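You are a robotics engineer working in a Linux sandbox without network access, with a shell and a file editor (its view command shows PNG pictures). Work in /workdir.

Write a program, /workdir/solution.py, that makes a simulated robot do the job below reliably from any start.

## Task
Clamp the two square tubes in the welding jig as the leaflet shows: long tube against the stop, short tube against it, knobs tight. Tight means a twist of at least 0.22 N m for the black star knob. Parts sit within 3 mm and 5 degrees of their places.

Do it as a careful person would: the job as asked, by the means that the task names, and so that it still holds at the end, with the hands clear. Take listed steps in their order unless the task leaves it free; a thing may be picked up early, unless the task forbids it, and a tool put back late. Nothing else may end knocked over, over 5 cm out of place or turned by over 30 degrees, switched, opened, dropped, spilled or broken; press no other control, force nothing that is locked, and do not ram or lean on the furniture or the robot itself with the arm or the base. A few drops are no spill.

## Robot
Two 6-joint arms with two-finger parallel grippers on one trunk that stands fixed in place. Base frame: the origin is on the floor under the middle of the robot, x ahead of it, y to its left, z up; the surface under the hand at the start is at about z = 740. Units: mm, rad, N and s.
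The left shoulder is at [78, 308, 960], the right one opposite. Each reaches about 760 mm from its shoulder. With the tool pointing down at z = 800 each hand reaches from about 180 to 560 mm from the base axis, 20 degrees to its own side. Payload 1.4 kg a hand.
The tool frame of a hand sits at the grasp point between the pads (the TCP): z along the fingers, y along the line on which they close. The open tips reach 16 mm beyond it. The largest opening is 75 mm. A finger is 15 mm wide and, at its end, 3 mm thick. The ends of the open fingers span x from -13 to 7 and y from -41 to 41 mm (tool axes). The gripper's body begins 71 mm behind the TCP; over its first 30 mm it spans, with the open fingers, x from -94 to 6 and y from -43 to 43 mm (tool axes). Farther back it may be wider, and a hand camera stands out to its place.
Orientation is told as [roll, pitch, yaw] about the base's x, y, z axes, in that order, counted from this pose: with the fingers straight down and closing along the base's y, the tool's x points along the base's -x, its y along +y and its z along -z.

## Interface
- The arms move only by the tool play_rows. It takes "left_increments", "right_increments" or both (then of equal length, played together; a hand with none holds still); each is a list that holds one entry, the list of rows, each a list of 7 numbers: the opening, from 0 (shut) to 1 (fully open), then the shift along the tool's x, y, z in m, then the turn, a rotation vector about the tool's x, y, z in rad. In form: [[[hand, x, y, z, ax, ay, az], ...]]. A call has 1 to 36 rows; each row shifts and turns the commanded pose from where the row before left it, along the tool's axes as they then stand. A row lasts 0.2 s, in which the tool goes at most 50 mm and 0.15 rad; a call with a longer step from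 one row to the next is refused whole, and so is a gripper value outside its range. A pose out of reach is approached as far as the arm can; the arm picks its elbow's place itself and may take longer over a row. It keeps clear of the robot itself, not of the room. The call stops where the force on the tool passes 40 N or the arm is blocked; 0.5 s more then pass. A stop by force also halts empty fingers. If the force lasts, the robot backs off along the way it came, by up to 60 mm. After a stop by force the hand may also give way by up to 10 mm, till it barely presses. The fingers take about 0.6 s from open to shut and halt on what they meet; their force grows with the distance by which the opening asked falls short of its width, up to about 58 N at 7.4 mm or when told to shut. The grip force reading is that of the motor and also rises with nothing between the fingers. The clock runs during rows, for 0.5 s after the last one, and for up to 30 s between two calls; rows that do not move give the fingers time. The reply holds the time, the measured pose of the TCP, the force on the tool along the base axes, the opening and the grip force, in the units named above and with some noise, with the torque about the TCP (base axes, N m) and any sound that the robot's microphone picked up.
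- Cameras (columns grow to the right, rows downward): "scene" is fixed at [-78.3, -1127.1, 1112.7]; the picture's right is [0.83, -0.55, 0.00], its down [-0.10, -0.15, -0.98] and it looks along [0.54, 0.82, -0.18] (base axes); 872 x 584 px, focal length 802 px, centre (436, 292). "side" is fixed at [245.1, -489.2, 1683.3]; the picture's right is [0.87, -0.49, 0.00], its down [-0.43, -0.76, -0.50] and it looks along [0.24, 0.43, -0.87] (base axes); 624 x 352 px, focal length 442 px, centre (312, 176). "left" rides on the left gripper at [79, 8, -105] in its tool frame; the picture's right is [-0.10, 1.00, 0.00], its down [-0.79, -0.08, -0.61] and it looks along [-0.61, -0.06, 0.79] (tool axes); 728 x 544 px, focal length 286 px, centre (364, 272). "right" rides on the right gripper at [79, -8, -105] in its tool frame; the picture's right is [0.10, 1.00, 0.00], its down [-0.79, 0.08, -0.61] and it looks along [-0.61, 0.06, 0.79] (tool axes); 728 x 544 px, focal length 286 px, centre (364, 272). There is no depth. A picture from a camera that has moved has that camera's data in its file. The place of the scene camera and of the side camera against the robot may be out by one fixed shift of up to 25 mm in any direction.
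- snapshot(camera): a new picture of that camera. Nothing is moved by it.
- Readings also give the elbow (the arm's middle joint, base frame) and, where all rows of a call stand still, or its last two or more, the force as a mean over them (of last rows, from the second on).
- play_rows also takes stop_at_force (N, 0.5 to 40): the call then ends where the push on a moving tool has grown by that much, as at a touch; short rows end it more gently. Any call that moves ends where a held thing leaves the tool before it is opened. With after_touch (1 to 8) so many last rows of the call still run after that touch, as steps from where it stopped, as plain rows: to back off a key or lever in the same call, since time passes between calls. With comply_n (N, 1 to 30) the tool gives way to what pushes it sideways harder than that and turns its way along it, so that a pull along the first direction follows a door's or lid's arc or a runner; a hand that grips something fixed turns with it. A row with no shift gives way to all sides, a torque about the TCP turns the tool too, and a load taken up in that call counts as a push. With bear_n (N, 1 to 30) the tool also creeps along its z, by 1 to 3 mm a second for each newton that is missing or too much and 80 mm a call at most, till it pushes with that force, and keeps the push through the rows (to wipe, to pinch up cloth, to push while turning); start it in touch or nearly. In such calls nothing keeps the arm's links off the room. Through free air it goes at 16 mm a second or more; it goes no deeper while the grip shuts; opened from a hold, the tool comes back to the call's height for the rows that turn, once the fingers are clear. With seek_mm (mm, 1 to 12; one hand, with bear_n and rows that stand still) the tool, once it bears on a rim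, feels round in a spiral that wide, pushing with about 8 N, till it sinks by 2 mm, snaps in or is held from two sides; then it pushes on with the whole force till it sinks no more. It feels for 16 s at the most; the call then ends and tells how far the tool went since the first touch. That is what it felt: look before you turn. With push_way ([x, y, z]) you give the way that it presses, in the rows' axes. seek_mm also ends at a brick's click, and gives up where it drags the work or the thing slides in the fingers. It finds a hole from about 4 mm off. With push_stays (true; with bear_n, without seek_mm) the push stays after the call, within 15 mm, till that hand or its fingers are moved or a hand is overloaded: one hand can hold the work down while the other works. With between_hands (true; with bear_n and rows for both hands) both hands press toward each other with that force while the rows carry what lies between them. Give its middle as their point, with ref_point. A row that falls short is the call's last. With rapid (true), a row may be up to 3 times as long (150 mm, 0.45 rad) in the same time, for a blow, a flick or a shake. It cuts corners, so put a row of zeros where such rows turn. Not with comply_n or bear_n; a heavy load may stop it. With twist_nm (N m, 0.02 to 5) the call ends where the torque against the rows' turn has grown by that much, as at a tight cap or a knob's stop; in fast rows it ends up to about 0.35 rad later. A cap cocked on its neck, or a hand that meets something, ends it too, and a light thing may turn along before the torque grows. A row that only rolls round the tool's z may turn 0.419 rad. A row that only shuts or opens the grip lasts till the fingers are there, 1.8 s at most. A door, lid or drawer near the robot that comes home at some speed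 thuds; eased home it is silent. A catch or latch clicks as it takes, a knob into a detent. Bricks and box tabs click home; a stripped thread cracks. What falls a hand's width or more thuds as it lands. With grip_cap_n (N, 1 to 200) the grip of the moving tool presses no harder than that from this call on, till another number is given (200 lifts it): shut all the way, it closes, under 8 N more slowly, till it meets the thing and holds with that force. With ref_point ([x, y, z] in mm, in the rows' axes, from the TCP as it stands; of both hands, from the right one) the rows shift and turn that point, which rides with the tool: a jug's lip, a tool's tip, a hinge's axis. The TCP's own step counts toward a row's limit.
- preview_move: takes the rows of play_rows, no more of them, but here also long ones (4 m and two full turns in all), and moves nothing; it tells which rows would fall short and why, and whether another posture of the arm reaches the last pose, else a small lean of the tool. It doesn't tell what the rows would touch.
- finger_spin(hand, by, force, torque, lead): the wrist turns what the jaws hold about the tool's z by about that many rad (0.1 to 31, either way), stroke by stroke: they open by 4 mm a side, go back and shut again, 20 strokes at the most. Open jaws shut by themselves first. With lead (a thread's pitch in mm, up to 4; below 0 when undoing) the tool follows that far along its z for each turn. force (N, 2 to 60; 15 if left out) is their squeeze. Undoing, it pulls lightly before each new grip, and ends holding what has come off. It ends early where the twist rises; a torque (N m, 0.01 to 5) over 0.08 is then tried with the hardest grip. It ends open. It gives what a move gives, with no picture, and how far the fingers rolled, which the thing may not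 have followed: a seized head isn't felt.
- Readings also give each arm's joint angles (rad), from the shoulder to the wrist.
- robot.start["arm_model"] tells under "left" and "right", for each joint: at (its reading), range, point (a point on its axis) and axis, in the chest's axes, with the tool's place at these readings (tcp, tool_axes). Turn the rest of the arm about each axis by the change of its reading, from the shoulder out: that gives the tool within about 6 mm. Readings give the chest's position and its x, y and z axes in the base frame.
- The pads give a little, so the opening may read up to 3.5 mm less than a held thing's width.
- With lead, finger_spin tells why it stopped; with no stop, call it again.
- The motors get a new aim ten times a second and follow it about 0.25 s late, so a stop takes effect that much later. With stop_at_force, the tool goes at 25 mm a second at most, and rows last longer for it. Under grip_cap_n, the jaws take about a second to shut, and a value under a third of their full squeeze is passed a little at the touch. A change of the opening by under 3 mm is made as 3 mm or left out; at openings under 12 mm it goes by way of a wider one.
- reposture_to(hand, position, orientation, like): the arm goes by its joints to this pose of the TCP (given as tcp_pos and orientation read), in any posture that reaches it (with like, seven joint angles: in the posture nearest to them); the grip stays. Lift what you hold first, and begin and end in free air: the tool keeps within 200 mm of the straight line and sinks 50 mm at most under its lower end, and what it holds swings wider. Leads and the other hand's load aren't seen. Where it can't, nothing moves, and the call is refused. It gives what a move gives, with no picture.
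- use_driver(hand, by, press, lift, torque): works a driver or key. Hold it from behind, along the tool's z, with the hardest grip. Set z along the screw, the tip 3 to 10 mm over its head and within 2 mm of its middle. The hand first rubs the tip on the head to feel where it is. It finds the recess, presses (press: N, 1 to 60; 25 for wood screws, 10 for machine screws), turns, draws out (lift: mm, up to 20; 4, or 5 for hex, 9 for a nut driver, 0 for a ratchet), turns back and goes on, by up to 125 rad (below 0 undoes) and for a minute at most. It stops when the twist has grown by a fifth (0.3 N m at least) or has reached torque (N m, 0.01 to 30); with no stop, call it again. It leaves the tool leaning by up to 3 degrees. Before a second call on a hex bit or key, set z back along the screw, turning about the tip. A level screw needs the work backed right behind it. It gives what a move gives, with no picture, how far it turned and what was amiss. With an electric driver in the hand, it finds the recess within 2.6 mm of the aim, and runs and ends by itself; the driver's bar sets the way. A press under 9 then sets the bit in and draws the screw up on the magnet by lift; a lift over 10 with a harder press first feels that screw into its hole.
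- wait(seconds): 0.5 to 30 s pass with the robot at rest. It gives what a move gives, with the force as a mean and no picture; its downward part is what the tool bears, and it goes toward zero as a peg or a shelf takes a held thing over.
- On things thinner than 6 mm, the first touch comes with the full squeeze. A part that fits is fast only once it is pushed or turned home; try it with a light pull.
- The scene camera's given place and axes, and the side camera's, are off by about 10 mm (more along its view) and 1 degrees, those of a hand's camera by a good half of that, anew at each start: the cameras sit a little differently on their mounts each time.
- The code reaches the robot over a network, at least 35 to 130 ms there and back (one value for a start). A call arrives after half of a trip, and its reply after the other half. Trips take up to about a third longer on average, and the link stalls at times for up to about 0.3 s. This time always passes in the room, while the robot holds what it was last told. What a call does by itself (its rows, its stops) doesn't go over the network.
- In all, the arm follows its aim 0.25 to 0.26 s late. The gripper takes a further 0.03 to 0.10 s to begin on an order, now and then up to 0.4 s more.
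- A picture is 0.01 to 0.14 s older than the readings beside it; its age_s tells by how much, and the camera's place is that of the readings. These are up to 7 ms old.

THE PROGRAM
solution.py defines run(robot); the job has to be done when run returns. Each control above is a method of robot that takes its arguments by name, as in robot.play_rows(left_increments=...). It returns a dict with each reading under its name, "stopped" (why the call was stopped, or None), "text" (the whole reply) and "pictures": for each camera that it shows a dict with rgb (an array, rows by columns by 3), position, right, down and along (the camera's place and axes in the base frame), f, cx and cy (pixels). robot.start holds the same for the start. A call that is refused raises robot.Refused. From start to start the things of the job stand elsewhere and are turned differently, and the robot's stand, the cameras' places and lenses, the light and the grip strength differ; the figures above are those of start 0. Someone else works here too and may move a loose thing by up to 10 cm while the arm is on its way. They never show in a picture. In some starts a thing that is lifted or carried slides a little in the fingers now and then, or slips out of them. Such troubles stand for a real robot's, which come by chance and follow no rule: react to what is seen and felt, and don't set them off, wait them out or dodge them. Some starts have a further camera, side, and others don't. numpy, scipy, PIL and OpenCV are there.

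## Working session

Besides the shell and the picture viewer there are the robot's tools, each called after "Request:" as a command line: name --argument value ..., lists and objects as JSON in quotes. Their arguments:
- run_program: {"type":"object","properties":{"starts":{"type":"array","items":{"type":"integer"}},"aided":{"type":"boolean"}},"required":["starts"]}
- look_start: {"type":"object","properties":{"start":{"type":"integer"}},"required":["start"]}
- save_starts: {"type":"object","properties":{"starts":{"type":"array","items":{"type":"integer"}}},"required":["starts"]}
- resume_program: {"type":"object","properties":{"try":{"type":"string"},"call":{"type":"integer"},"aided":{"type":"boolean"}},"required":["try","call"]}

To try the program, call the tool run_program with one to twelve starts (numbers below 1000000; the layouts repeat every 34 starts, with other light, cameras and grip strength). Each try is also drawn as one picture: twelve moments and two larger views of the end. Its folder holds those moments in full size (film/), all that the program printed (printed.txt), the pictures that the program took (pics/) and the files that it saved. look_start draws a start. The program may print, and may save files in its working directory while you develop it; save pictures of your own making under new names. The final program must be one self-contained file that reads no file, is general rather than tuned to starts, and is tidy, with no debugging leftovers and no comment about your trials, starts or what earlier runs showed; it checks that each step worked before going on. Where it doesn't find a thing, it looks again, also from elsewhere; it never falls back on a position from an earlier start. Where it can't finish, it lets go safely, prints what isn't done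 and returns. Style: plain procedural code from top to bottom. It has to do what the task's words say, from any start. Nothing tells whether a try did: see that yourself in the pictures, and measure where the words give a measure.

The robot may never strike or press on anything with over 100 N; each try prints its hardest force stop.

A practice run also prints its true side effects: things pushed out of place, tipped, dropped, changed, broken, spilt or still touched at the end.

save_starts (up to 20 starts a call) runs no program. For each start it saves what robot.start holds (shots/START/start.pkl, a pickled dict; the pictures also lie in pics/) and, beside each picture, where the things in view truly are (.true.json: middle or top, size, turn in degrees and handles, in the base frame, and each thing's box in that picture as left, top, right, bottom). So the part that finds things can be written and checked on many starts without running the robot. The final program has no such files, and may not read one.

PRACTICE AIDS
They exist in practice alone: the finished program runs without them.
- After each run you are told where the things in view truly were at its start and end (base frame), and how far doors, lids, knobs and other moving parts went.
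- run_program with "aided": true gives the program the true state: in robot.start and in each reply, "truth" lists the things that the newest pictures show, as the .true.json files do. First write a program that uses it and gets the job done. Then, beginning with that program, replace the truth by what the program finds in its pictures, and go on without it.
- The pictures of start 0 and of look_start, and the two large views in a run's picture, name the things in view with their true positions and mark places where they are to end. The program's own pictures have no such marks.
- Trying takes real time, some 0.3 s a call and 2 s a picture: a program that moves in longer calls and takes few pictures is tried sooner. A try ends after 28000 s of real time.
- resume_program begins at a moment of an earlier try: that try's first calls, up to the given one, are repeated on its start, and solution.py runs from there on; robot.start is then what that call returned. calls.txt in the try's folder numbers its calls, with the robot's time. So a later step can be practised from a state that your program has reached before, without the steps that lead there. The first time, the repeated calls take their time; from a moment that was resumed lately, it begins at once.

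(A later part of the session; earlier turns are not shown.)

```bash
cd /workdir; cat base.py; cat a5.py; cat solution.py; cat truth.py
```

```text
import numpy as np, cv2, pickle, time
from scipy.spatial.transform import Rotation as Rot
R0=np.diag([-1.,1,-1])
def rpy2R(o): return Rot.from_euler('xyz',o).as_matrix()@R0
def R2rpy(R): return Rot.from_matrix(R@R0).as_euler('xyz')
def pose(r,h):
    T=np.eye(4);T[:3,:3]=rpy2R(r[h+'_orientation']);T[:3,3]=r[h+'_tcp_pos'];return T
def mk(p,o):
    T=np.eye(4);T[:3,:3]=rpy2R(o);T[:3,3]=p;return T
def rows_to(A,B,g,step=40,astep=0.12):
    rv=Rot.from_matrix(A[:3,:3].T@B[:3,:3]).as_rotvec(); d=B[:3,3]-A[:3,3]
    n=int(max(1,np.ceil(np.linalg.norm(d)/step),np.ceil(np.linalg.norm(rv)/astep)))
    rows=[];R=A[:3,:3]
    for i in range(n):
        rows.append([g,*(R.T@d/n/1000),*(rv/n)]);R=R@Rot.from_rotvec(rv/n).as_matrix()
    return [[float(x) for x in r] for r in rows]
BASE={'left':np.array([60.,300,960]),'right':np.array([60.,-300,960])}
SG={'left':1,'right':-1}
def rx(a):c,s=np.cos(a),np.sin(a);return np.array([[1,0,0],[0,c,-s],[0,s,c]])
def ry(a):c,s=np.cos(a),np.sin(a);return np.array([[c,0,s],[0,1,0],[-s,0,c]])
def rz(a):c,s=np.cos(a),np.sin(a);return np.array([[c,-s,0],[s,c,0],[0,0,1]])
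def joints(r,h):
    q=r[h+'_joint angles'];s=SG[h]
    return np.array([-s*q[0],q[1],q[3],q[4],s*(q[5]-np.pi/2),s*q[6]])
def chain(h,q):
    R=rz(q[0]);P=[BASE[h]];A=[R[:,2]]
    p=BASE[h]+R@[20,0,0];P.append(p);A.append(R[:,1])
    R=R@ry(q[1]);p=p+R@[0,0,264];P.append(p);A.append(R[:,1])
    R=R@ry(q[2]-np.pi/2);p=p+R@[245,0,60];P.append(p);A.append(R[:,1])
    R=R@ry(q[3]-np.pi/2);p=p+R@[0,0,-74];P.append(p);A.append(R[:,0])
    R=R@rx(q[4]);P.append(p);A.append(R[:,2])
    R=R@rz(q[5])@R0
    T=np.eye(4);T[:3,:3]=R;T[:3,3]=p+R@[44,0,166.3]
    return T,np.array(P),np.array(A)
def fk(h,q):return chain(h,q)[0]
L2=np.hypot(245,60);OFF=np.arctan2(60,245)
def ik(h,T):
    R=T[:3,:3];w=T[:3,3]-R@[44,0,166.3]-BASE[h]
    a1=np.arctan2(w[1],w[0]);M=rz(-a1)@R@R0
    a5=np.arcsin(-M[1,2]);th=np.arctan2(M[0,2],M[2,2]);a6=np.arctan2(M[1,0],M[1,1])
    x=np.hypot(w[0],w[1])+74*np.sin(th)-20;z=w[2]+74*np.cos(th);d=np.hypot(x,z)
    if d>264+L2-2:return None
    bend=np.arccos((d*d-264**2-L2**2)/(2*264*L2))
    q2=np.arctan2(x,z)-np.arctan2(L2*np.sin(bend),264+L2*np.cos(bend));q3=bend+OFF
    q=np.array([a1,q2,q3,th+np.pi-q2-q3,a5,a6])
    if abs(q[3])>1.5 or abs(a5)>1.5 or abs(a6)>2.03 or q3>3:return None
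    return q
def camT(p):
    C=np.eye(4);C[:3,0]=p['right'];C[:3,1]=p['down'];C[:3,2]=p['along'];C[:3,3]=p['position']
    u,s,vt=np.linalg.svd(C[:3,:3]);C[:3,:3]=u@vt;return C
def proj(C,P,f=285.9):
    X=(P-C[:3,3])@C[:3,:3];return X[:,:2]/X[:,2:]*f+[363.5,271.5]
def path_rows(Ts,g):
    rows=[]
    for A,B in zip(Ts[:-1],Ts[1:]):
        D=np.linalg.inv(A)@B
        rows.append([g,*map(float,D[:3,3]/1000),*map(float,Rot.from_matrix(D[:3,:3]).as_rotvec())])
    return rows
def jpath(h,qa,qb):
    for n in range(1,80):
        Ts=[fk(h,qa+(qb-qa)*i/n) for i in range(n+1)]
        r=np.array(path_rows(Ts,1))
        if np.linalg.norm(r[:,1:4],axis=1).max()<.045 and np.linalg.norm(r[:,4:],axis=1).max()<.14:return Ts
def mount(h):
    M=np.eye(4);s=SG[h];M[:3,3]=[79.2,7.8*s,-105];R=np.array([[-.0975*s,-.787,-.6092],[.9952,-.077*s,-.0596*s],[0,-.6121,.7908]]);u,_,v=np.linalg.svd(R);M[:3,:3]=u@v;return M
from base import *
np.set_printoptions(suppress=True,precision=2,linewidth=220)
out=pickle.load(open('cal.pkl','rb'))
def mount(h):
    M=np.eye(4);s=SG[h];M[:3,3]=[79.2,7.8*s,-105];R=np.array([[-.0975*s,-.787,-.6092],[.9952,-.077*s,-.0596*s],[0,-.6121,.7908]]);u,_,v=np.linalg.svd(R);M[:3,:3]=u@v;return M
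def grav(h,q):
    T,P,A=chain(h,q)
    ms=[(1.4,(P[1]+P[2])/2,2),(1.0,(P[2]+P[3])/2,3),(.45,P[4],4),(.35,P[4]+T[:3,2]*25,5),(.7,P[4]+T[:3,2]*80,6)]
    tau=np.zeros(6)
    for m,c,n in ms:
        for j in range(n):tau[j]+=np.cross(c-P[j],[0,0,-9.81*m])@A[j]/1000
    return tau
def feats(e):
    h=e['h'];T,P,A=chain(h,e['q']);Tr=e['T'];Tt=e['D']@np.linalg.inv(mount(h))
    c=T[:3,3]
    y=np.r_[(Tt-Tr)[:3,3],150*Rot.from_matrix(Tt[:3,:3]@Tr[:3,:3].T).as_rotvec()]
    J=np.array([np.r_[np.cross(A[j],c-P[j]),150*A[j]] for j in range(6)]).T*np.pi/180
    tau=grav(h,e['q']);sg=np.sign(e['cq']-e['prev'])
    R=T[:3,:3];cam=(T@mount(h))[:3,3]
    F={'off':J,'cam':np.array([np.r_[R[:,i],0,0,0] for i in range(3)]+[np.r_[np.cross(R[:,i],c-cam),150*R[:,i]]*np.pi/180 for i in range(3)]).T,
       'z':np.eye(6)[:,2:3],'flex':J[:,1:5]*tau[1:5],'back':J*sg,'basexy':np.eye(6)[:,:2],
       'tilt':np.array([np.r_[np.cross(a,c-P[0]),150*a] for a in np.eye(3)[:2]]).T*np.pi/180,
       'gain':J*(e['q']-[0,.8,1.5,1,0,0]),'gsign':J[:,3:5]*np.tanh(tau[3:5]/.05)}
    return y,F
if __name__=='__main__':
 for keys in(['off','cam','z'],['off','cam','z','flex'],['off','cam','z','flex','back'],['off','cam','z','flex','back','basexy','tilt'],['off','cam','z','flex','back','gain'],['off','cam','z','flex','back','gsign']):
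  print(keys)
  for s in out:
   for h in BASE:
    D=[feats(e) for e in out[s] if e['h']==h and e['D'] is not None]
    y=np.concatenate([d[0] for d in D]);A=np.vstack([np.hstack([d[1][k] for k in keys]) for d in D])
    w=np.ones(len(y))
    for it in range(5):
        x=np.linalg.solve((A.T*w)@A+.01*np.eye(A.shape[1]),(A.T*w)@y);r=y-A@x;w=1/(1+(r/1.5)**2)
    r=r.reshape(-1,6)
    print(s,h[0],1.48*np.median(abs(r),0),*(([x[:6],x[6:12],x[12:13],x[13:17],x[17:23],x[23:]]) if len(keys)>4 else []))
import numpy as np, cv2, pickle, time
from scipy.spatial.transform import Rotation as Rot
R0=np.diag([-1.,1,-1])
def rpy2R(o): return Rot.from_euler('xyz',o).as_matrix()@R0
def R2rpy(R): return Rot.from_matrix(R@R0).as_euler('xyz')
def pose(r,h):
    T=np.eye(4);T[:3,:3]=rpy2R(r[h+'_orientation']);T[:3,3]=r[h+'_tcp_pos'];return T
def mk(p,o):
    T=np.eye(4);T[:3,:3]=rpy2R(o);T[:3,3]=p;return T
def rows_to(A,B,g,step=40,astep=0.12):
    rv=Rot.from_matrix(A[:3,:3].T@B[:3,:3]).as_rotvec(); d=B[:3,3]-A[:3,3]
    n=int(max(1,np.ceil(np.linalg.norm(d)/step),np.ceil(np.linalg.norm(rv)/astep)))
    rows=[];R=A[:3,:3]
    for i in range(n):
        rows.append([g,*(R.T@d/n/1000),*(rv/n)]);R=R@Rot.from_rotvec(rv/n).as_matrix()
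    return [[float(x) for x in r] for r in rows]
BASE={'left':np.array([60.,300,960]),'right':np.array([60.,-300,960])}
SG={'left':1,'right':-1}
def rx(a):c,s=np.cos(a),np.sin(a);return np.array([[1,0,0],[0,c,-s],[0,s,c]])
def ry(a):c,s=np.cos(a),np.sin(a);return np.array([[c,0,s],[0,1,0],[-s,0,c]])
def rz(a):c,s=np.cos(a),np.sin(a);return np.array([[c,-s,0],[s,c,0],[0,0,1]])
def joints(r,h):
    q=r[h+'_joint angles'];s=SG[h]
    return np.array([-s*q[0],q[1],q[3],q[4],s*(q[5]-np.pi/2),s*q[6]])
def chain(h,q):
    R=rz(q[0]);P=[BASE[h]];A=[R[:,2]]
    p=BASE[h]+R@[20,0,0];P.append(p);A.append(R[:,1])
    R=R@ry(q[1]);p=p+R@[0,0,264];P.append(p);A.append(R[:,1])
    R=R@ry(q[2]-np.pi/2);p=p+R@[245,0,60];P.append(p);A.append(R[:,1])
    R=R@ry(q[3]-np.pi/2);p=p+R@[0,0,-74];P.append(p);A.append(R[:,0])
    R=R@rx(q[4]);P.append(p);A.append(R[:,2])
    R=R@rz(q[5])@R0
    T=np.eye(4);T[:3,:3]=R;T[:3,3]=p+R@[44,0,166.3]
    return T,np.array(P),np.array(A)
def fk(h,q):return chain(h,q)[0]
L2=np.hypot(245,60);OFF=np.arctan2(60,245)
def ik(h,T):
    R=T[:3,:3];w=T[:3,3]-R@[44,0,166.3]-BASE[h]
    a1=np.arctan2(w[1],w[0]);M=rz(-a1)@R@R0
    a5=np.arcsin(-M[1,2]);th=np.arctan2(M[0,2],M[2,2]);a6=np.arctan2(M[1,0],M[1,1])
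    x=np.hypot(w[0],w[1])+74*np.sin(th)-20;z=w[2]+74*np.cos(th);d=np.hypot(x,z)
    if d>264+L2-2:return None
    bend=np.arccos((d*d-264**2-L2**2)/(2*264*L2))
    q2=np.arctan2(x,z)-np.arctan2(L2*np.sin(bend),264+L2*np.cos(bend));q3=bend+OFF
    q=np.array([a1,q2,q3,th+np.pi-q2-q3,a5,a6])
    if abs(q[3])>1.5 or abs(a5)>1.5 or abs(a6)>2.03 or q3>3:return None
    return q
def camT(p):
    C=np.eye(4);C[:3,0]=p['right'];C[:3,1]=p['down'];C[:3,2]=p['along'];C[:3,3]=p['position']
    u,s,vt=np.linalg.svd(C[:3,:3]);C[:3,:3]=u@vt;return C
def proj(C,P,f=285.9):
    X=(P-C[:3,3])@C[:3,:3];return X[:,:2]/X[:,2:]*f+[363.5,271.5]
def path_rows(Ts,g):
    rows=[]
    for A,B in zip(Ts[:-1],Ts[1:]):
        D=np.linalg.inv(A)@B
        rows.append([g,*map(float,D[:3,3]/1000),*map(float,Rot.from_matrix(D[:3,:3]).as_rotvec())])
    return rows
def jpath(h,qa,qb):
    for n in range(1,80):
        Ts=[fk(h,qa+(qb-qa)*i/n) for i in range(n+1)]
        r=np.array(path_rows(Ts,1))
        if np.linalg.norm(r[:,1:4],axis=1).max()<.045 and np.linalg.norm(r[:,4:],axis=1).max()<.14:return Ts
def mount(h):
    M=np.eye(4);s=SG[h];M[:3,3]=[79.2,7.8*s,-105];R=np.array([[-.0975*s,-.787,-.6092],[.9952,-.077*s,-.0596*s],[0,-.6121,.7908]]);u,_,v=np.linalg.svd(R);M[:3,:3]=u@v;return M
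def run(robot):
    log=[]
    r=robot.start
    TR=r['truth']
    pl=np.array([t for t in TR if 'plate' in t['name']][0]['centre']);pl[2]=764
    rng=np.random.default_rng(1)
    cq={h:joints(r,h) for h in BASE}
    def go(h,q,g=1):
        Ts=jpath(h,cq[h],q)
        r=robot.play_rows(**{h+'_increments':[path_rows(Ts,g)]})
        cq[h]=q
        if r['stopped'] or 'short' in r['text']:print(r['text'])
        return r
    def shot(h,q,tag,g=1):
        prev=cq[h];r=go(h,q,g);s=robot.snapshot(camera=h)
        log.append(dict(h=h,cq=q,prev=prev,tag=tag,r={k:v for k,v in r.items() if k!='truth'},pic=s['pictures'][h]))
    def up(h):
        T=fk(h,cq[h]);
        for dz in(90,70,50,30):
            U=T.copy();U[2,3]+=dz;q=ik(h,U)
            if q is not None:go(h,q);return
    def views(h,c,tag,n,dist,low=815):
        cand=[]
        for i in range(4000):
            R=rz(rng.uniform(-2.8,2.8))@ry(rng.uniform(-.75,.7))@rx(rng.uniform(-.5,.5))@R0
            M=mount(h);d=np.array([rng.uniform(-.2,.2),rng.uniform(-.62,-.4),1]);d/=np.linalg.norm(d)
            T=np.eye(4);T[:3,:3]=R;T[:3,3]=c-R@(M[:3,3]+M[:3,:3]@d*rng.uniform(*dist))
            pts=np.array([[0,45,16],[0,-45,16],[-94,45,-71],[-94,-45,-71],[100,0,-100]])@R.T+T[:3,3]
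            q=ik(h,T)
            if q is None or q[2]<.5 or pts[:,2].min()<low or pts[:,0].min()<200:continue
            v=(T@M)[:3,3]-c;cand.append((q,v/np.linalg.norm(v)))
        if len(cand)<10:return views(h,c,tag,n,(dist[0]+30,dist[1]+30),low)
        ch=[max(cand,key=lambda e:e[1][2])]
        while len(ch)<n:ch.append(max(cand,key=lambda e:min(np.linalg.norm(e[1]-f[1]) for f in ch)))
        for q,v in ch:
            if min(P[2,3] for P in jpath(h,cq[h],q))<low:up(h)
            shot(h,q,tag)
        up(h)
    home=lambda h:go(h,ik(h,mk([280,450*SG[h],950],[0,0,0])))
    for h in BASE: home(h)
    for h in BASE:
        views(h,pl,'plate',10,(190,300),850)
        for t in TR:
            c=np.array(t['centre']);nm=t['name']
            if 'plate' in nm or 'board' in nm or 'rack' in nm or (c[1]>0)!=(h=='left') or c[2]==762:continue
            views(h,c,nm+str(c),5,(100,140) if 'tube' not in nm.split()[-1] and 'bridge' not in nm else (140,180),815 if h=='right' else 805)
        q=ik(h,mk([400,260*SG[h],900],[0,0,0]))
        for g in(1,.75,.5,.25,0):shot(h,q,'open%g'%g,g)
        home(h)
    # the right hand as seen by the left camera
    for yaw,g in((1.57,1),(0,1),(-1.57,1),(0,.3)):
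        go('right',ik('right',mk([400,-120,900],[0,0,yaw])),g)
        q=ik('left',mk([400,120,930],[0,-.5,-1.57]))
        shot('left',q,'hand%g'%yaw)
    home('left')
    h='right'
    q=ik(h,mk([420,-120,880],[0,0,0]));r=go(h,q)
    for j in range(6):
        s=[]
        for d in [.02,.002,.002,.002,-.004,-.004,-.004,-.004,-.004,-.004,-.002,.03]:
            q=q.copy();q[j]+=d;r=go(h,q);s.append((joints(r,h)-q)[j]*1e3)
        print(j,np.round(s,1))
    print(robot.wait(seconds=3)['text'],q)
    pickle.dump((pl,log),open('log.pkl','wb'))
import json,glob
def things(s):
    out={}
    for f in sorted(glob.glob(f'shots/{s}/pics/*.true.json')):
        for t in json.load(open(f))['things']:
            out[(t['name'],tuple(t['centre']))]=t
    return sorted(out.values(),key=lambda t:t['name'])
if __name__=='__main__':
  for s in range(34):
    print('---',s, 'side' if glob.glob(f'shots/{s}/pics/*side.png') else '')
    for t in things(s):
        ex={k:v for k,v in t.items() if k not in('name','centre','size','yaw','tilt','foot_top_z','box')}
        print('  ',t['name'].split()[-1],*[int(c) for c in t['centre']],'y',int(t['yaw']),'t',t['tilt'],*[int(c) for c in t['foot_top_z']],ex or '',end=' |')
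    print()
```

```bash
cd /workdir; python3 truth.py; cat shots/3/pics/*scene*.true.json | head -c 2500
```

```text
--- 0 side
   knob 385 -284 772 y -124 t 0 758 786  |   knob 521 -415 772 y 81 t 0 758 786  |   cradle 446 432 760 y 145 t 0 740 780  |   cradle 440 200 762 y -90 t 0 742 782  |   cradle 520 280 762 y -90 t 0 742 782  |   cradle 520 200 762 y -90 t 0 742 782  |   plate 540 -20 781 y -90 t 0 740 821  |   rack 520 240 749 y -90 t 0 740 758  |   tube 714 -324 752 y 103 t 90 740 765  |   stop 754 242 765 y -154 t 0 740 790  |   bridge 505 -282 778 y 81 t 0 758 799  |   tube 559 -319 770 y -93 t 0 758 783  |   board 514 -316 749 y -93 t 0 740 758  |
--- 1 side
   knob 313 -187 754 y 76 t 0 740 768  |   knob 357 -377 772 y 56 t 0 758 786  |   cradle 651 358 760 y 101 t 0 740 780  |   cradle 367 463 760 y -162 t 0 740 780  |   cradle 470 330 762 y -90 t 0 742 782  |   cradle 470 250 762 y -90 t 0 742 782  |   plate 490 30 781 y -90 t 0 740 821  |   rack 470 290 749 y -90 t 0 740 758  |   tube 571 -286 770 y -97 t 0 758 783  |   stop 550 290 767 y -90 t 0 742 792  |   bridge 442 -270 778 y -97 t 0 758 799  |   tube 506 -278 770 y -97 t 0 758 783  |   board 462 -273 749 y -97 t 0 740 758  |
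--- 2 side
   knob 335 -52 754 y 43 t 0 740 768  |   knob 397 -194 772 y -80 t 0 758 786  |   cradle 331 266 760 y 180 t 0 740 780  |   cradle 350 478 760 y -56 t 0 740 780  |   cradle 520 480 762 y -90 t 0 742 782  |   cradle 520 400 762 y -90 t 0 742 782  |   plate 540 180 781 y -90 t 0 740 821  |   rack 520 440 749 y -90 t 0 740 758  |   tube 620 -115 770 y -90 t 0 758 783  |   stop 600 440 767 y -90 t 0 742 792  |   bridge 496 -73 778 y 83 t 0 758 799  |   tube 555 -115 770 y -90 t 0 758 783  |   board 510 -115 749 y -90 t 0 740 758  |
--- 3 side
   knob 240 -195 757 y 83 t 90 732 782  |   knob 315 -332 772 y -104 t 0 758 786  |   cradle 299 418 760 y -158 t 0 740 780  |   cradle 256 -78 760 y 110 t 0 740 780  |   cradle 420 330 762 y -90 t 0 742 782  |   cradle 420 250 762 y -90 t 0 742 782  |   plate 440 30 781 y -90 t 0 740 821  |   rack 420 290 749 y -90 t 0 740 758  |   tube 516 -261 770 y -92 t 0 758 783  |   stop 665 302 765 y -33 t 0 740 790  |   bridge 387 -256 778 y -92 t 0 758 799  |   tube 451 -259 770 y -92 t 0 758 783  |   board 407 -257 749 y -92 t 0 740 758  |
--- 4 side
   knob 349 -158 772 y 113 t 0 758 786  |   knob 396 -377 757 y 177 t 90 735 778  |   cradle 269 280 760 y 166 t 0 740 780  |   cradle 357 450 757 y 7 t 52 730 785  |   cradle 470 380 762 y -90 t 0 742 782  |   cradle 470 300 762 y -90 t 0 742 782  |   plate 490 80 781 y -90 t 0 740 821  |   rack 470 340 749 y -90 t 0 740 758  |   tube 609 -234 768 y -119 t 17 740 797  |   stop 706 337 765 y -2 t 0 740 790  |   bridge 440 -214 778 y -92 t 0 758 799  |   tube 498 -239 770 y 94 t 0 758 783  |   board 460 -215 749 y -92 t 0 740 758  |
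--- 5 side
   knob 432 -56 772 y -48 t 0 758 786  |   knob 389 -191 772 y 11 t 0 758 786  |   cradle 453 508 751 y -74 t 90 740 762  |   cradle 367 500 760 y -130 t 0 740 780  |   cradle 520 430 762 y -90 t 0 742 782  |   cradle 520 350 762 y -90 t 0 742 782  |   plate 540 130 781 y -90 t 0 740 821  |   rack 520 390 749 y -90 t 0 740 758  |   tube 682 -144 764 y 67 t 13 740 788  |   stop 687 430 751 y 92 t 90 738 765  |   bridge 494 -159 778 y -89 t 0 758 799  |   tube 559 -158 770 y -89 t 0 758 783  |   board 514 -158 749 y -89 t 0 740 758  |
--- 6 side
   knob 428 -119 772 y 23 t 0 758 786  |   knob 392 -314 772 y 22 t 0 758 786  |   cradle 440 380 762 y -90 t 0 742 782  |   cradle 471 460 751 y -60 t 90 740 762  |   cradle 520 380 762 y -90 t 0 742 782  |   cradle 520 300 762 y -90 t 0 742 782  |   plate 540 80 781 y -90 t 0 740 821  |   rack 520 340 749 y -90 t 0 740 758  |   tube 681 -229 765 y -26 t 8 740 791  |   stop 688 393 751 y 88 t 90 736 767  |   bridge 494 -223 778 y -88 t 0 758 799  |   tube 547 -225 770 y -94 t 0 758 783  |   board 502 -222 749 y -94 t 0 740 758  |
--- 7 side
   knob 282 -298 757 y -90 t 90 732 782  |   knob 268 -363 754 y 89 t 0 740 768  |   cradle 293 314 760 y -25 t 0 740 780  |   cradle 533 366 760 y 27 t 0 740 780  |   cradle 470 280 762 y -90 t 0 742 782  |   cradle 470 200 762 y -90 t 0 742 782  |   plate 490 -20 781 y -90 t 0 740 821  |   rack 470 240 749 y -90 t 0 740 758  |   tube 581 -307 770 y 92 t 0 758 783  |   stop 550 240 767 y -90 t 0 742 792  |   bridge 444 -319 778 y -91 t 0 758 799  |   tube 509 -320 770 y -91 t 0 758 783  |   board 464 -319 749 y -91 t 0 740 758  |
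--- 8 side
   knob 233 -210 772 y -25 t 0 758 786  |   knob 299 -379 772 y -93 t 0 758 786  |   cradle 477 431 760 y -11 t 0 740 780  |   cradle 208 343 760 y 47 t 0 740 780  |   cradle 370 330 762 y -90 t 0 742 782  |   cradle 370 250 762 y -90 t 0 742 782  |   plate 390 30 781 y -90 t 0 740 821  |   rack 370 290 749 y -90 t 0 740 758  |   tube 477 -259 770 y -65 t 0 758 783  |   stop 604 296 765 y 174 t 0 740 790  |   bridge 334 -259 778 y -84 t 0 758 799  |   tube 399 -252 770 y -84 t 0 758 783  |   board 354 -257 749 y -84 t 0 740 758  |
--- 9 side
   knob 280 -218 772 y -125 t 0 758 786  |   knob 411 -364 772 y 146 t 0 758 786  |   cradle 325 465 760 y 73 t 0 740 780  |   cradle 305 -77 760 y 125 t 0 740 780  |   cradle 420 330 762 y -90 t 0 742 782  |   cradle 420 250 762 y -90 t 0 742 782  |   plate 440 30 781 y -90 t 0 740 821  |   rack 420 290 749 y -90 t 0 740 758  |   tube 589 -274 766 y -153 t 8 740 791  |   stop 500 290 767 y -90 t 0 742 792  |   bridge 395 -255 778 y -93 t 0 758 799  |   tube 460 -258 770 y -93 t 0 758 783  |   board 415 -256 749 y -93 t 0 740 758  |
--- 10 side
   knob 245 -149 754 y -129 t 0 740 768  |   knob 374 -313 772 y -162 t 0 758 786  |   cradle 279 472 760 y 75 t 0 740 780  |   cradle 237 392 760 y 107 t 0 740 780  |   cradle 420 380 762 y -90 t 0 742 782  |   cradle 420 300 762 y -90 t 0 742 782  |   plate 440 80 781 y -90 t 0 740 821  |   rack 420 340 749 y -90 t 0 740 758  |   tube 568 -194 766 y 125 t 11 740 792  |   stop 590 379 751 y -95 t 90 738 765  |   bridge 385 -203 778 y -91 t 0 758 799  |   tube 450 -205 770 y -91 t 0 758 783  |   board 405 -204 749 y -91 t 0 740 758  |
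--- 11 side
   knob 385 -96 772 y -50 t 0 758 786  |   knob 384 -201 772 y -119 t 0 758 786  |   cradle 425 543 760 y -104 t 0 740 780  |   cradle 344 466 760 y -86 t 0 740 780  |   cradle 520 430 762 y -90 t 0 742 782  |   cradle 520 350 762 y -90 t 0 742 782  |   plate 540 130 781 y -90 t 0 740 821  |   rack 520 390 749 y -90 t 0 740 758  |   tube 616 -176 770 y -91 t 0 758 783  |   stop 600 390 767 y -90 t 0 742 792  |   bridge 492 -125 778 y -75 t 0 758 799  |   tube 551 -174 770 y -91 t 0 758 783  |   board 506 -173 749 y -91 t 0 740 758  |
--- 12 side
   knob 398 -119 772 y -109 t 0 758 786  |   knob 334 -241 754 y 90 t 0 740 768  |   cradle 349 421 760 y 106 t 0 740 780  |   cradle 606 458 760 y 18 t 0 740 780  |   cradle 520 380 762 y -90 t 0 742 782  |   cradle 520 300 762 y -90 t 0 742 782  |   plate 540 80 781 y -90 t 0 740 821  |   rack 520 340 749 y -90 t 0 740 758  |   tube 627 -204 770 y -92 t 0 758 783  |   stop 600 340 767 y -90 t 0 742 792  |   bridge 497 -199 778 y -92 t 0 758 799  |   tube 562 -201 770 y -92 t 0 758 783  |   board 517 -200 749 y -92 t 0 740 758  |
--- 13 side
   knob 266 -210 772 y 123 t 0 758 786  |   knob 337 -399 756 y 138 t 13 737 775  |   cradle 490 408 760 y -2 t 0 740 780  |   cradle 330 423 760 y 169 t 0 740 780  |   cradle 420 330 762 y -90 t 0 742 782  |   cradle 420 250 762 y -90 t 0 742 782  |   plate 440 30 781 y -90 t 0 740 821  |   rack 420 290 749 y -90 t 0 740 758  |   tube 577 -228 765 y 130 t 10 740 789  |   stop 500 290 767 y -90 t 0 742 792  |   bridge 377 -272 778 y 108 t 0 758 799  |   tube 448 -261 770 y -88 t 0 758 783  |   board 403 -263 749 y -88 t 0 740 758  |
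--- 14 side
   knob 415 -116 772 y 35 t 0 758 786  |   knob 307 -285 757 y -93 t 90 735 778  |   cradle 586 463 760 y 62 t 0 740 780  |   cradle 357 447 760 y 10 t 0 740 780  |   cradle 520 380 762 y -90 t 0 742 782  |   cradle 520 300 762 y -90 t 0 742 782  |   plate 540 80 781 y -90 t 0 740 821  |   rack 520 340 749 y -90 t 0 740 758  |   tube 586 -205 770 y -89 t 0 758 783  |   stop 600 340 767 y -90 t 0 742 792  |   bridge 463 -250 778 y 82 t 0 758 799  |   tube 526 -236 770 y -104 t 0 758 783  |   board 476 -206 749 y -89 t 0 740 758  |
--- 15 side
   knob 374 -86 772 y -7 t 0 758 786  |   knob 377 -148 772 y 114 t 0 758 786  |   cradle 366 539 760 y 76 t 0 740 780  |   cradle 465 601 760 y 35 t 0 740 780  |   cradle 520 480 762 y -90 t 0 742 782  |   cradle 520 400 762 y -90 t 0 742 782  |   plate 540 180 781 y -90 t 0 740 821  |   rack 520 440 749 y -90 t 0 740 758  |   tube 620 -115 770 y -90 t 0 758 783  |   stop 600 440 767 y -90 t 0 742 792  |   bridge 483 -152 778 y -70 t 0 758 799  |   tube 555 -115 770 y -90 t 0 758 783  |   board 510 -115 749 y -90 t 0 740 758  |
--- 16 side
   knob 233 -131 754 y -43 t 0 740 768  |   knob 297 -308 755 y 168 t 61 730 781  |   cradle 625 442 760 y -114 t 0 740 780  |   cradle 253 477 760 y -139 t 0 740 780  |   cradle 420 430 762 y -90 t 0 742 782  |   cradle 420 350 762 y -90 t 0 742 782  |   plate 440 130 781 y -90 t 0 740 821  |   rack 420 390 749 y -90 t 0 740 758  |   tube 524 -177 770 y -92 t 0 758 783  |   stop 500 390 767 y -90 t 0 742 792  |   bridge 410 -182 778 y 93 t 0 758 799  |   tube 459 -175 770 y -92 t 0 758 783  |   board 414 -174 749 y -92 t 0 740 758  |
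--- 17 side
   knob 285 -92 772 y -154 t 0 758 786  |   knob 364 -260 772 y -150 t 0 758 786  |   cradle 188 514 760 y 142 t 0 740 780  |   cradle 279 497 757 y 167 t 52 730 785  |   cradle 370 430 762 y -90 t 0 742 782  |   cradle 370 350 762 y -90 t 0 742 782  |   plate 390 130 781 y -90 t 0 740 821  |   rack 370 390 749 y -90 t 0 740 758  |   tube 544 -171 764 y 131 t 8 740 788  |   stop 441 528 765 y -31 t 0 740 790  |   bridge 340 -149 778 y -94 t 0 758 799  |   tube 405 -153 770 y -94 t 0 758 783  |   board 360 -150 749 y -94 t 0 740 758  |
--- 18 side
   knob 391 -229 772 y -42 t 0 758 786  |   knob 331 -389 772 y 156 t 0 758 786  |   cradle 318 346 760 y -180 t 0 740 780  |   cradle 481 378 760 y 164 t 0 740 780  |   cradle 470 280 762 y -90 t 0 742 782  |   cradle 470 200 762 y -90 t 0 742 782  |   plate 490 -20 781 y -90 t 0 740 821  |   rack 470 240 749 y -90 t 0 740 758  |   tube 645 -330 764 y -52 t 9 740 788  |   stop 724 238 765 y -24 t 0 740 790  |   bridge 434 -361 778 y 119 t 0 758 799  |   tube 508 -325 770 y -90 t 0 758 783  |   board 463 -324 749 y -90 t 0 740 758  |
--- 19 side
   knob 342 -88 754 y 100 t 0 740 768  |   knob 427 -275 772 y -61 t 0 758 786  |   cradle 534 531 760 y -134 t 0 740 780  |   cradle 383 524 760 y 119 t 0 740 780  |   cradle 520 430 762 y -90 t 0 742 782  |   cradle 520 350 762 y -90 t 0 742 782  |   plate 540 130 781 y -90 t 0 740 821  |   rack 520 390 749 y -90 t 0 740 758  |   tube 620 -165 770 y -90 t 0 758 783  |   stop 600 390 767 y -90 t 0 742 792  |   bridge 490 -165 778 y -90 t 0 758 799  |   tube 555 -165 770 y -90 t 0 758 783  |   board 510 -165 749 y -90 t 0 740 758  |
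--- 20 side
   knob 330 -78 772 y 138 t 0 758 786  |   knob 265 -247 772 y -72 t 0 758 786  |   cradle 253 513 760 y -34 t 0 740 780  |   cradle 351 540 760 y 32 t 0 740 780  |   cradle 420 430 762 y -90 t 0 742 782  |   cradle 420 350 762 y -90 t 0 742 782  |   plate 440 130 781 y -90 t 0 740 821  |   rack 420 390 749 y -90 t 0 740 758  |   tube 582 -197 765 y -161 t 8 740 790  |   stop 500 390 767 y -90 t 0 742 792  |   bridge 381 -163 778 y -99 t 0 758 799  |   tube 445 -174 770 y -99 t 0 758 783  |   board 401 -166 749 y -99 t 0 740 758  |
--- 21 side
   knob 254 -84 756 y 149 t 66 731 781  |   knob 314 -220 772 y -31 t 0 758 786  |   cradle 571 544 760 y -52 t 0 740 780  |   cradle 432 604 760 y 161 t 0 740 780  |   cradle 420 480 762 y -90 t 0 742 782  |   cradle 420 400 762 y -90 t 0 742 782  |   plate 440 180 781 y -90 t 0 740 821  |   rack 420 440 749 y -90 t 0 740 758  |   tube 594 -107 764 y -138 t 8 740 789  |   stop 500 440 767 y -90 t 0 742 792  |   bridge 390 -115 778 y -90 t 0 758 799  |   tube 455 -115 770 y -90 t 0 758 783  |   board 410 -115 749 y -90 t 0 740 758  |
--- 22 side
   knob 226 -44 754 y 150 t 0 740 768  |   knob 300 -232 772 y -2 t 0 758 786  |   cradle 356 586 760 y 26 t 0 740 780  |   cradle 580 521 760 y -15 t 0 740 780  |   cradle 420 480 762 y -90 t 0 742 782  |   cradle 420 400 762 y -90 t 0 742 782  |   plate 440 180 781 y -90 t 0 740 821  |   rack 420 440 749 y -90 t 0 740 758  |   tube 520 -115 770 y -90 t 0 758 783  |   stop 500 440 767 y -90 t 0 742 792  |   bridge 390 -115 778 y -90 t 0 758 799  |   tube 455 -115 770 y -90 t 0 758 783  |   board 410 -115 749 y -90 t 0 740 758  |
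--- 23 side
   knob 343 -83 772 y 161 t 0 758 786  |   knob 353 -230 772 y -130 t 0 758 786  |   cradle 345 520 760 y 72 t 0 740 780  |   cradle 713 430 760 y -50 t 0 740 780  |   cradle 470 430 762 y -90 t 0 742 782  |   cradle 470 350 762 y -90 t 0 742 782  |   plate 490 130 781 y -90 t 0 740 821  |   rack 470 390 749 y -90 t 0 740 758  |   tube 632 -109 765 y -158 t 8 740 791  |   stop 640 410 752 y -93 t 90 736 767  |   bridge 434 -166 778 y -90 t 0 758 799  |   tube 499 -166 770 y -90 t 0 758 783  |   board 454 -166 749 y -90 t 0 740 758  |
--- 24 side
   knob 210 -73 754 y -16 t 180 740 768  |   knob 226 -135 754 y 59 t 0 740 768  |   cradle 334 593 760 y 175 t 0 740 780  |   cradle 524 599 760 y 163 t 0 740 780  |   cradle 420 480 762 y -90 t 0 742 782  |   cradle 420 400 762 y -90 t 0 742 782  |   plate 440 180 781 y -90 t 0 740 821  |   rack 420 440 749 y -90 t 0 740 758  |   tube 523 -123 770 y -91 t 0 758 783  |   stop 500 440 767 y -90 t 0 742 792  |   bridge 393 -120 778 y -91 t 0 758 799  |   tube 458 -121 770 y -91 t 0 758 783  |   board 413 -120 749 y -91 t 0 740 758  |
--- 25 side
   knob 241 -167 754 y 176 t 0 740 768  |   knob 259 -272 756 y -95 t 13 737 774  |   cradle 390 481 760 y 66 t 0 740 780  |   cradle 333 466 760 y 173 t 0 740 780  |   cradle 420 380 762 y -90 t 0 742 782  |   cradle 420 300 762 y -90 t 0 742 782  |   plate 440 80 781 y -90 t 0 740 821  |   rack 420 340 749 y -90 t 0 740 758  |   tube 519 -206 770 y -84 t 0 758 783  |   stop 646 375 765 y -78 t 0 740 790  |   bridge 390 -220 778 y -84 t 0 758 799  |   tube 455 -213 770 y -84 t 0 758 783  |   board 410 -217 749 y -84 t 0 740 758  |
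--- 26 side
   knob 234 -88 772 y -11 t 0 758 786  |   knob 206 -248 756 y -99 t 12 738 774  |   cradle 256 527 760 y -130 t 0 740 780  |   cradle 315 511 760 y 3 t 0 740 780  |   cradle 370 430 762 y -90 t 0 742 782  |   cradle 370 350 762 y -90 t 0 742 782  |   plate 390 130 781 y -90 t 0 740 821  |   rack 370 390 749 y -90 t 0 740 758  |   tube 517 -182 767 y 113 t 16 740 793  |   stop 541 485 765 y -99 t 0 740 790  |   bridge 332 -130 778 y -75 t 0 758 799  |   tube 407 -173 770 y -90 t 0 758 783  |   board 362 -173 749 y -90 t 0 740 758  |
--- 27 side
   knob 296 -147 772 y 15 t 0 758 786  |   knob 320 -318 772 y -167 t 0 758 786  |   cradle 611 434 760 y -96 t 0 740 780  |   cradle 264 443 760 y 113 t 0 740 780  |   cradle 420 380 762 y -90 t 0 742 782  |   cradle 420 300 762 y -90 t 0 742 782  |   plate 440 80 781 y -90 t 0 740 821  |   rack 420 340 749 y -90 t 0 740 758  |   tube 581 -239 752 y 86 t 0 740 765  |   stop 500 340 767 y -90 t 0 742 792  |   bridge 375 -201 778 y -88 t 0 758 799  |   tube 433 -191 770 y -83 t 0 758 783  |   board 395 -201 749 y -88 t 0 740 758  |
--- 28 side
   knob 378 -178 772 y -117 t 0 758 786  |   knob 390 -356 772 y 38 t 0 758 786  |   cradle 438 436 760 y 89 t 0 740 780  |   cradle 440 250 762 y -90 t 0 742 782  |   cradle 520 330 762 y -90 t 0 742 782  |   cradle 520 250 762 y -90 t 0 742 782  |   plate 540 30 781 y -90 t 0 740 821  |   rack 520 290 749 y -90 t 0 740 758  |   tube 673 -258 765 y 43 t 9 740 791  |   stop 792 288 765 y 2 t 0 740 790  |   bridge 481 -260 778 y -90 t 0 758 799  |   tube 546 -261 770 y -90 t 0 758 783  |   board 501 -260 749 y -90 t 0 740 758  |
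--- 29 side
   knob 281 -82 754 y 139 t 0 740 768  |   knob 305 -218 755 y -154 t 61 730 781  |   cradle 307 446 760 y 60 t 0 740 780  |   cradle 390 350 762 y -90 t 0 742 782  |   cradle 470 430 762 y -90 t 0 742 782  |   cradle 470 350 762 y -90 t 0 742 782  |   plate 490 130 781 y -90 t 0 740 821  |   rack 470 390 749 y -90 t 0 740 758  |   tube 574 -151 770 y -91 t 0 758 783  |   stop 505 511 765 y 116 t 0 740 790  |   bridge 444 -150 778 y -91 t 0 758 799  |   tube 509 -150 770 y -91 t 0 758 783  |   board 464 -150 749 y -91 t 0 740 758  |
--- 30 side
   knob 293 -152 772 y -89 t 0 758 786  |   knob 293 -396 754 y 10 t 180 740 768  |   cradle 390 483 760 y -116 t 0 740 780  |   cradle 313 449 757 y 23 t 52 730 785  |   cradle 420 380 762 y -90 t 0 742 782  |   cradle 420 300 762 y -90 t 0 742 782  |   plate 440 80 781 y -90 t 0 740 821  |   rack 420 340 749 y -90 t 0 740 758  |   tube 581 -212 766 y -24 t 8 740 792  |   stop 500 340 767 y -90 t 0 742 792  |   bridge 389 -219 778 y -90 t 0 758 799  |   tube 454 -219 770 y -90 t 0 758 783  |   board 409 -219 749 y -90 t 0 740 758  |
--- 31 side
   knob 229 -237 754 y 175 t 0 740 768  |   knob 233 -315 757 y 81 t 90 735 778  |   cradle 270 355 760 y 173 t 0 740 780  |   cradle 414 421 760 y -128 t 0 740 780  |   cradle 420 330 762 y -90 t 0 742 782  |   cradle 420 250 762 y -90 t 0 742 782  |   plate 440 30 781 y -90 t 0 740 821  |   rack 420 290 749 y -90 t 0 740 758  |   tube 520 -265 770 y -90 t 0 758 783  |   stop 500 290 767 y -90 t 0 742 792  |   bridge 377 -278 778 y 128 t 0 758 799  |   tube 455 -265 770 y -90 t 0 758 783  |   board 410 -265 749 y -90 t 0 740 758  |
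--- 32 side
   knob 197 -68 754 y -72 t 0 740 768  |   knob 185 -137 754 y 81 t 0 740 768  |   cradle 398 608 760 y -122 t 0 740 780  |   cradle 204 498 760 y 103 t 0 740 780  |   cradle 370 480 762 y -90 t 0 742 782  |   cradle 370 400 762 y -90 t 0 742 782  |   plate 390 180 781 y -90 t 0 740 821  |   rack 370 440 749 y -90 t 0 740 758  |   tube 533 -115 752 y -88 t 90 740 765  |   stop 576 499 765 y 54 t 0 740 790  |   bridge 340 -115 778 y -90 t 0 758 799  |   tube 405 -115 770 y -90 t 0 758 783  |   board 360 -115 749 y -90 t 0 740 758  |
--- 33 side
   knob 326 -238 772 y -147 t 0 758 786  |   knob 331 -400 772 y -115 t 0 758 786  |   cradle 448 391 760 y 48 t 0 740 780  |   cradle 316 412 760 y 159 t 0 740 780  |   cradle 420 280 762 y -90 t 0 742 782  |   cradle 420 200 762 y -90 t 0 742 782  |   plate 440 -20 781 y -90 t 0 740 821  |   rack 420 240 749 y -90 t 0 740 758  |   tube 546 -285 769 y -55 t 15 740 799  |   stop 596 277 765 y -152 t 0 740 790  |   bridge 381 -307 778 y -87 t 0 758 799  |   tube 446 -303 770 y -87 t 0 758 783  |   board 401 -306 749 y -87 t 0 740 758  |
{"time_s": 0.0, "things": [{"name": "fixture plate", "centre": [440.0, 30.0, 781.0], "size": [270.0, 170.0, 81.0], "yaw": -90.0, "tilt": 0, "foot_top_z": [740.0, 821.0], "box": [430, 292, 578, 376]}, {"name": "blue tube cradle", "centre": [299.0, 418.0, 760.0], "size": [22.0, 38.0, 40.0], "yaw": -158.0, "tilt": 0, "foot_top_z": [740.0, 780.0], "box": [372, 271, 391, 294]}, {"name": "blue tube cradle", "centre": [256.0, -78.0, 760.0], "size": [22.0, 38.0, 40.0], "yaw": 110.0, "tilt": 0, "foot_top_z": [740.0, 780.0], "box": [374, 347, 405, 380]}, {"name": "blue tube cradle", "centre": [420.0, 330.0, 762.0], "size": [22.0, 38.0, 40.0], "yaw": -90.0, "tilt": 0, "foot_top_z": [742.0, 782.0], "box":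 [438, 279, 460, 294]}, {"name": "blue tube cradle", "centre": [420.0, 250.0, 762.0], "size": [22.0, 38.0, 40.0], "yaw": -90.0, "tilt": 0, "foot_top_z": [742.0, 782.0], "box": [446, 288, 469, 305]}, {"name": "orange end stop", "centre": [665.0, 302.0, 765.0], "size": [23.0, 23.0, 50.0], "yaw": -33.0, "tilt": 0, "foot_top_z": [740.0, 790.0], "box": [570, 274, 582, 301]}, {"name": "long square tube", "centre": [516.0, -261.0, 770.0], "size": [200.0, 25.0, 25.0], "yaw": -92.0, "tilt": 0, "foot_top_z": [758.0, 783.0], "box": [581, 358, 657, 436]}, {"name": "short square tube", "centre": [451.0, -259.0, 770.0], "size": [120.0, 25.0, 25.0], "yaw": -92.0, "tilt": 0, "foot_top_z": [758.0, 783.0], "box": [542, 370, 590, 425]}, {"name": "red clamp bridge", "centre": [387.0, -256.0, 778.0], "size": [144.0, 22.0, 41.0], "yaw": -92.0, "tilt": 0, "foot_top_z": [758.0, 799.0], "box": [492, 357, 537, 432]}, {"name": "black star knob", "centre": [240.0, -195.0, 757.0], "size": [35.0, 35.0, 28.0], "yaw": 83.0, "tilt": 90, "foot_top_z": [732.0, 782.0], "box": [376, 383, 399, 412]}, {"name": "black star knob", "centre": [315.0, -332.0, 772.0], "size": [35.0, 35.0, 28.0], "yaw": -104.0, "tilt": 0, "foot_top_z": [758.0, 786.0], "box": [454, 409, 483, 441]}, {"name": "tube board", "centre": [407.0, -257.0, 749.0], "size": [240.0, 280.0, 18.0], "yaw": -92.0, "tilt": 0, "foot_top_z": [740.0, 758.0], "box": [405, 371, 678, 471]}, {"name": "locator rack", "centre": [420.0, 290.0, 749.0], "size": [160.0, 240.0, 18.0], "yaw": -90.0, "tilt": 0, "foot_top_z": [740.0, 758.0], "box": [385, 285, 526, 321]}]}
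```

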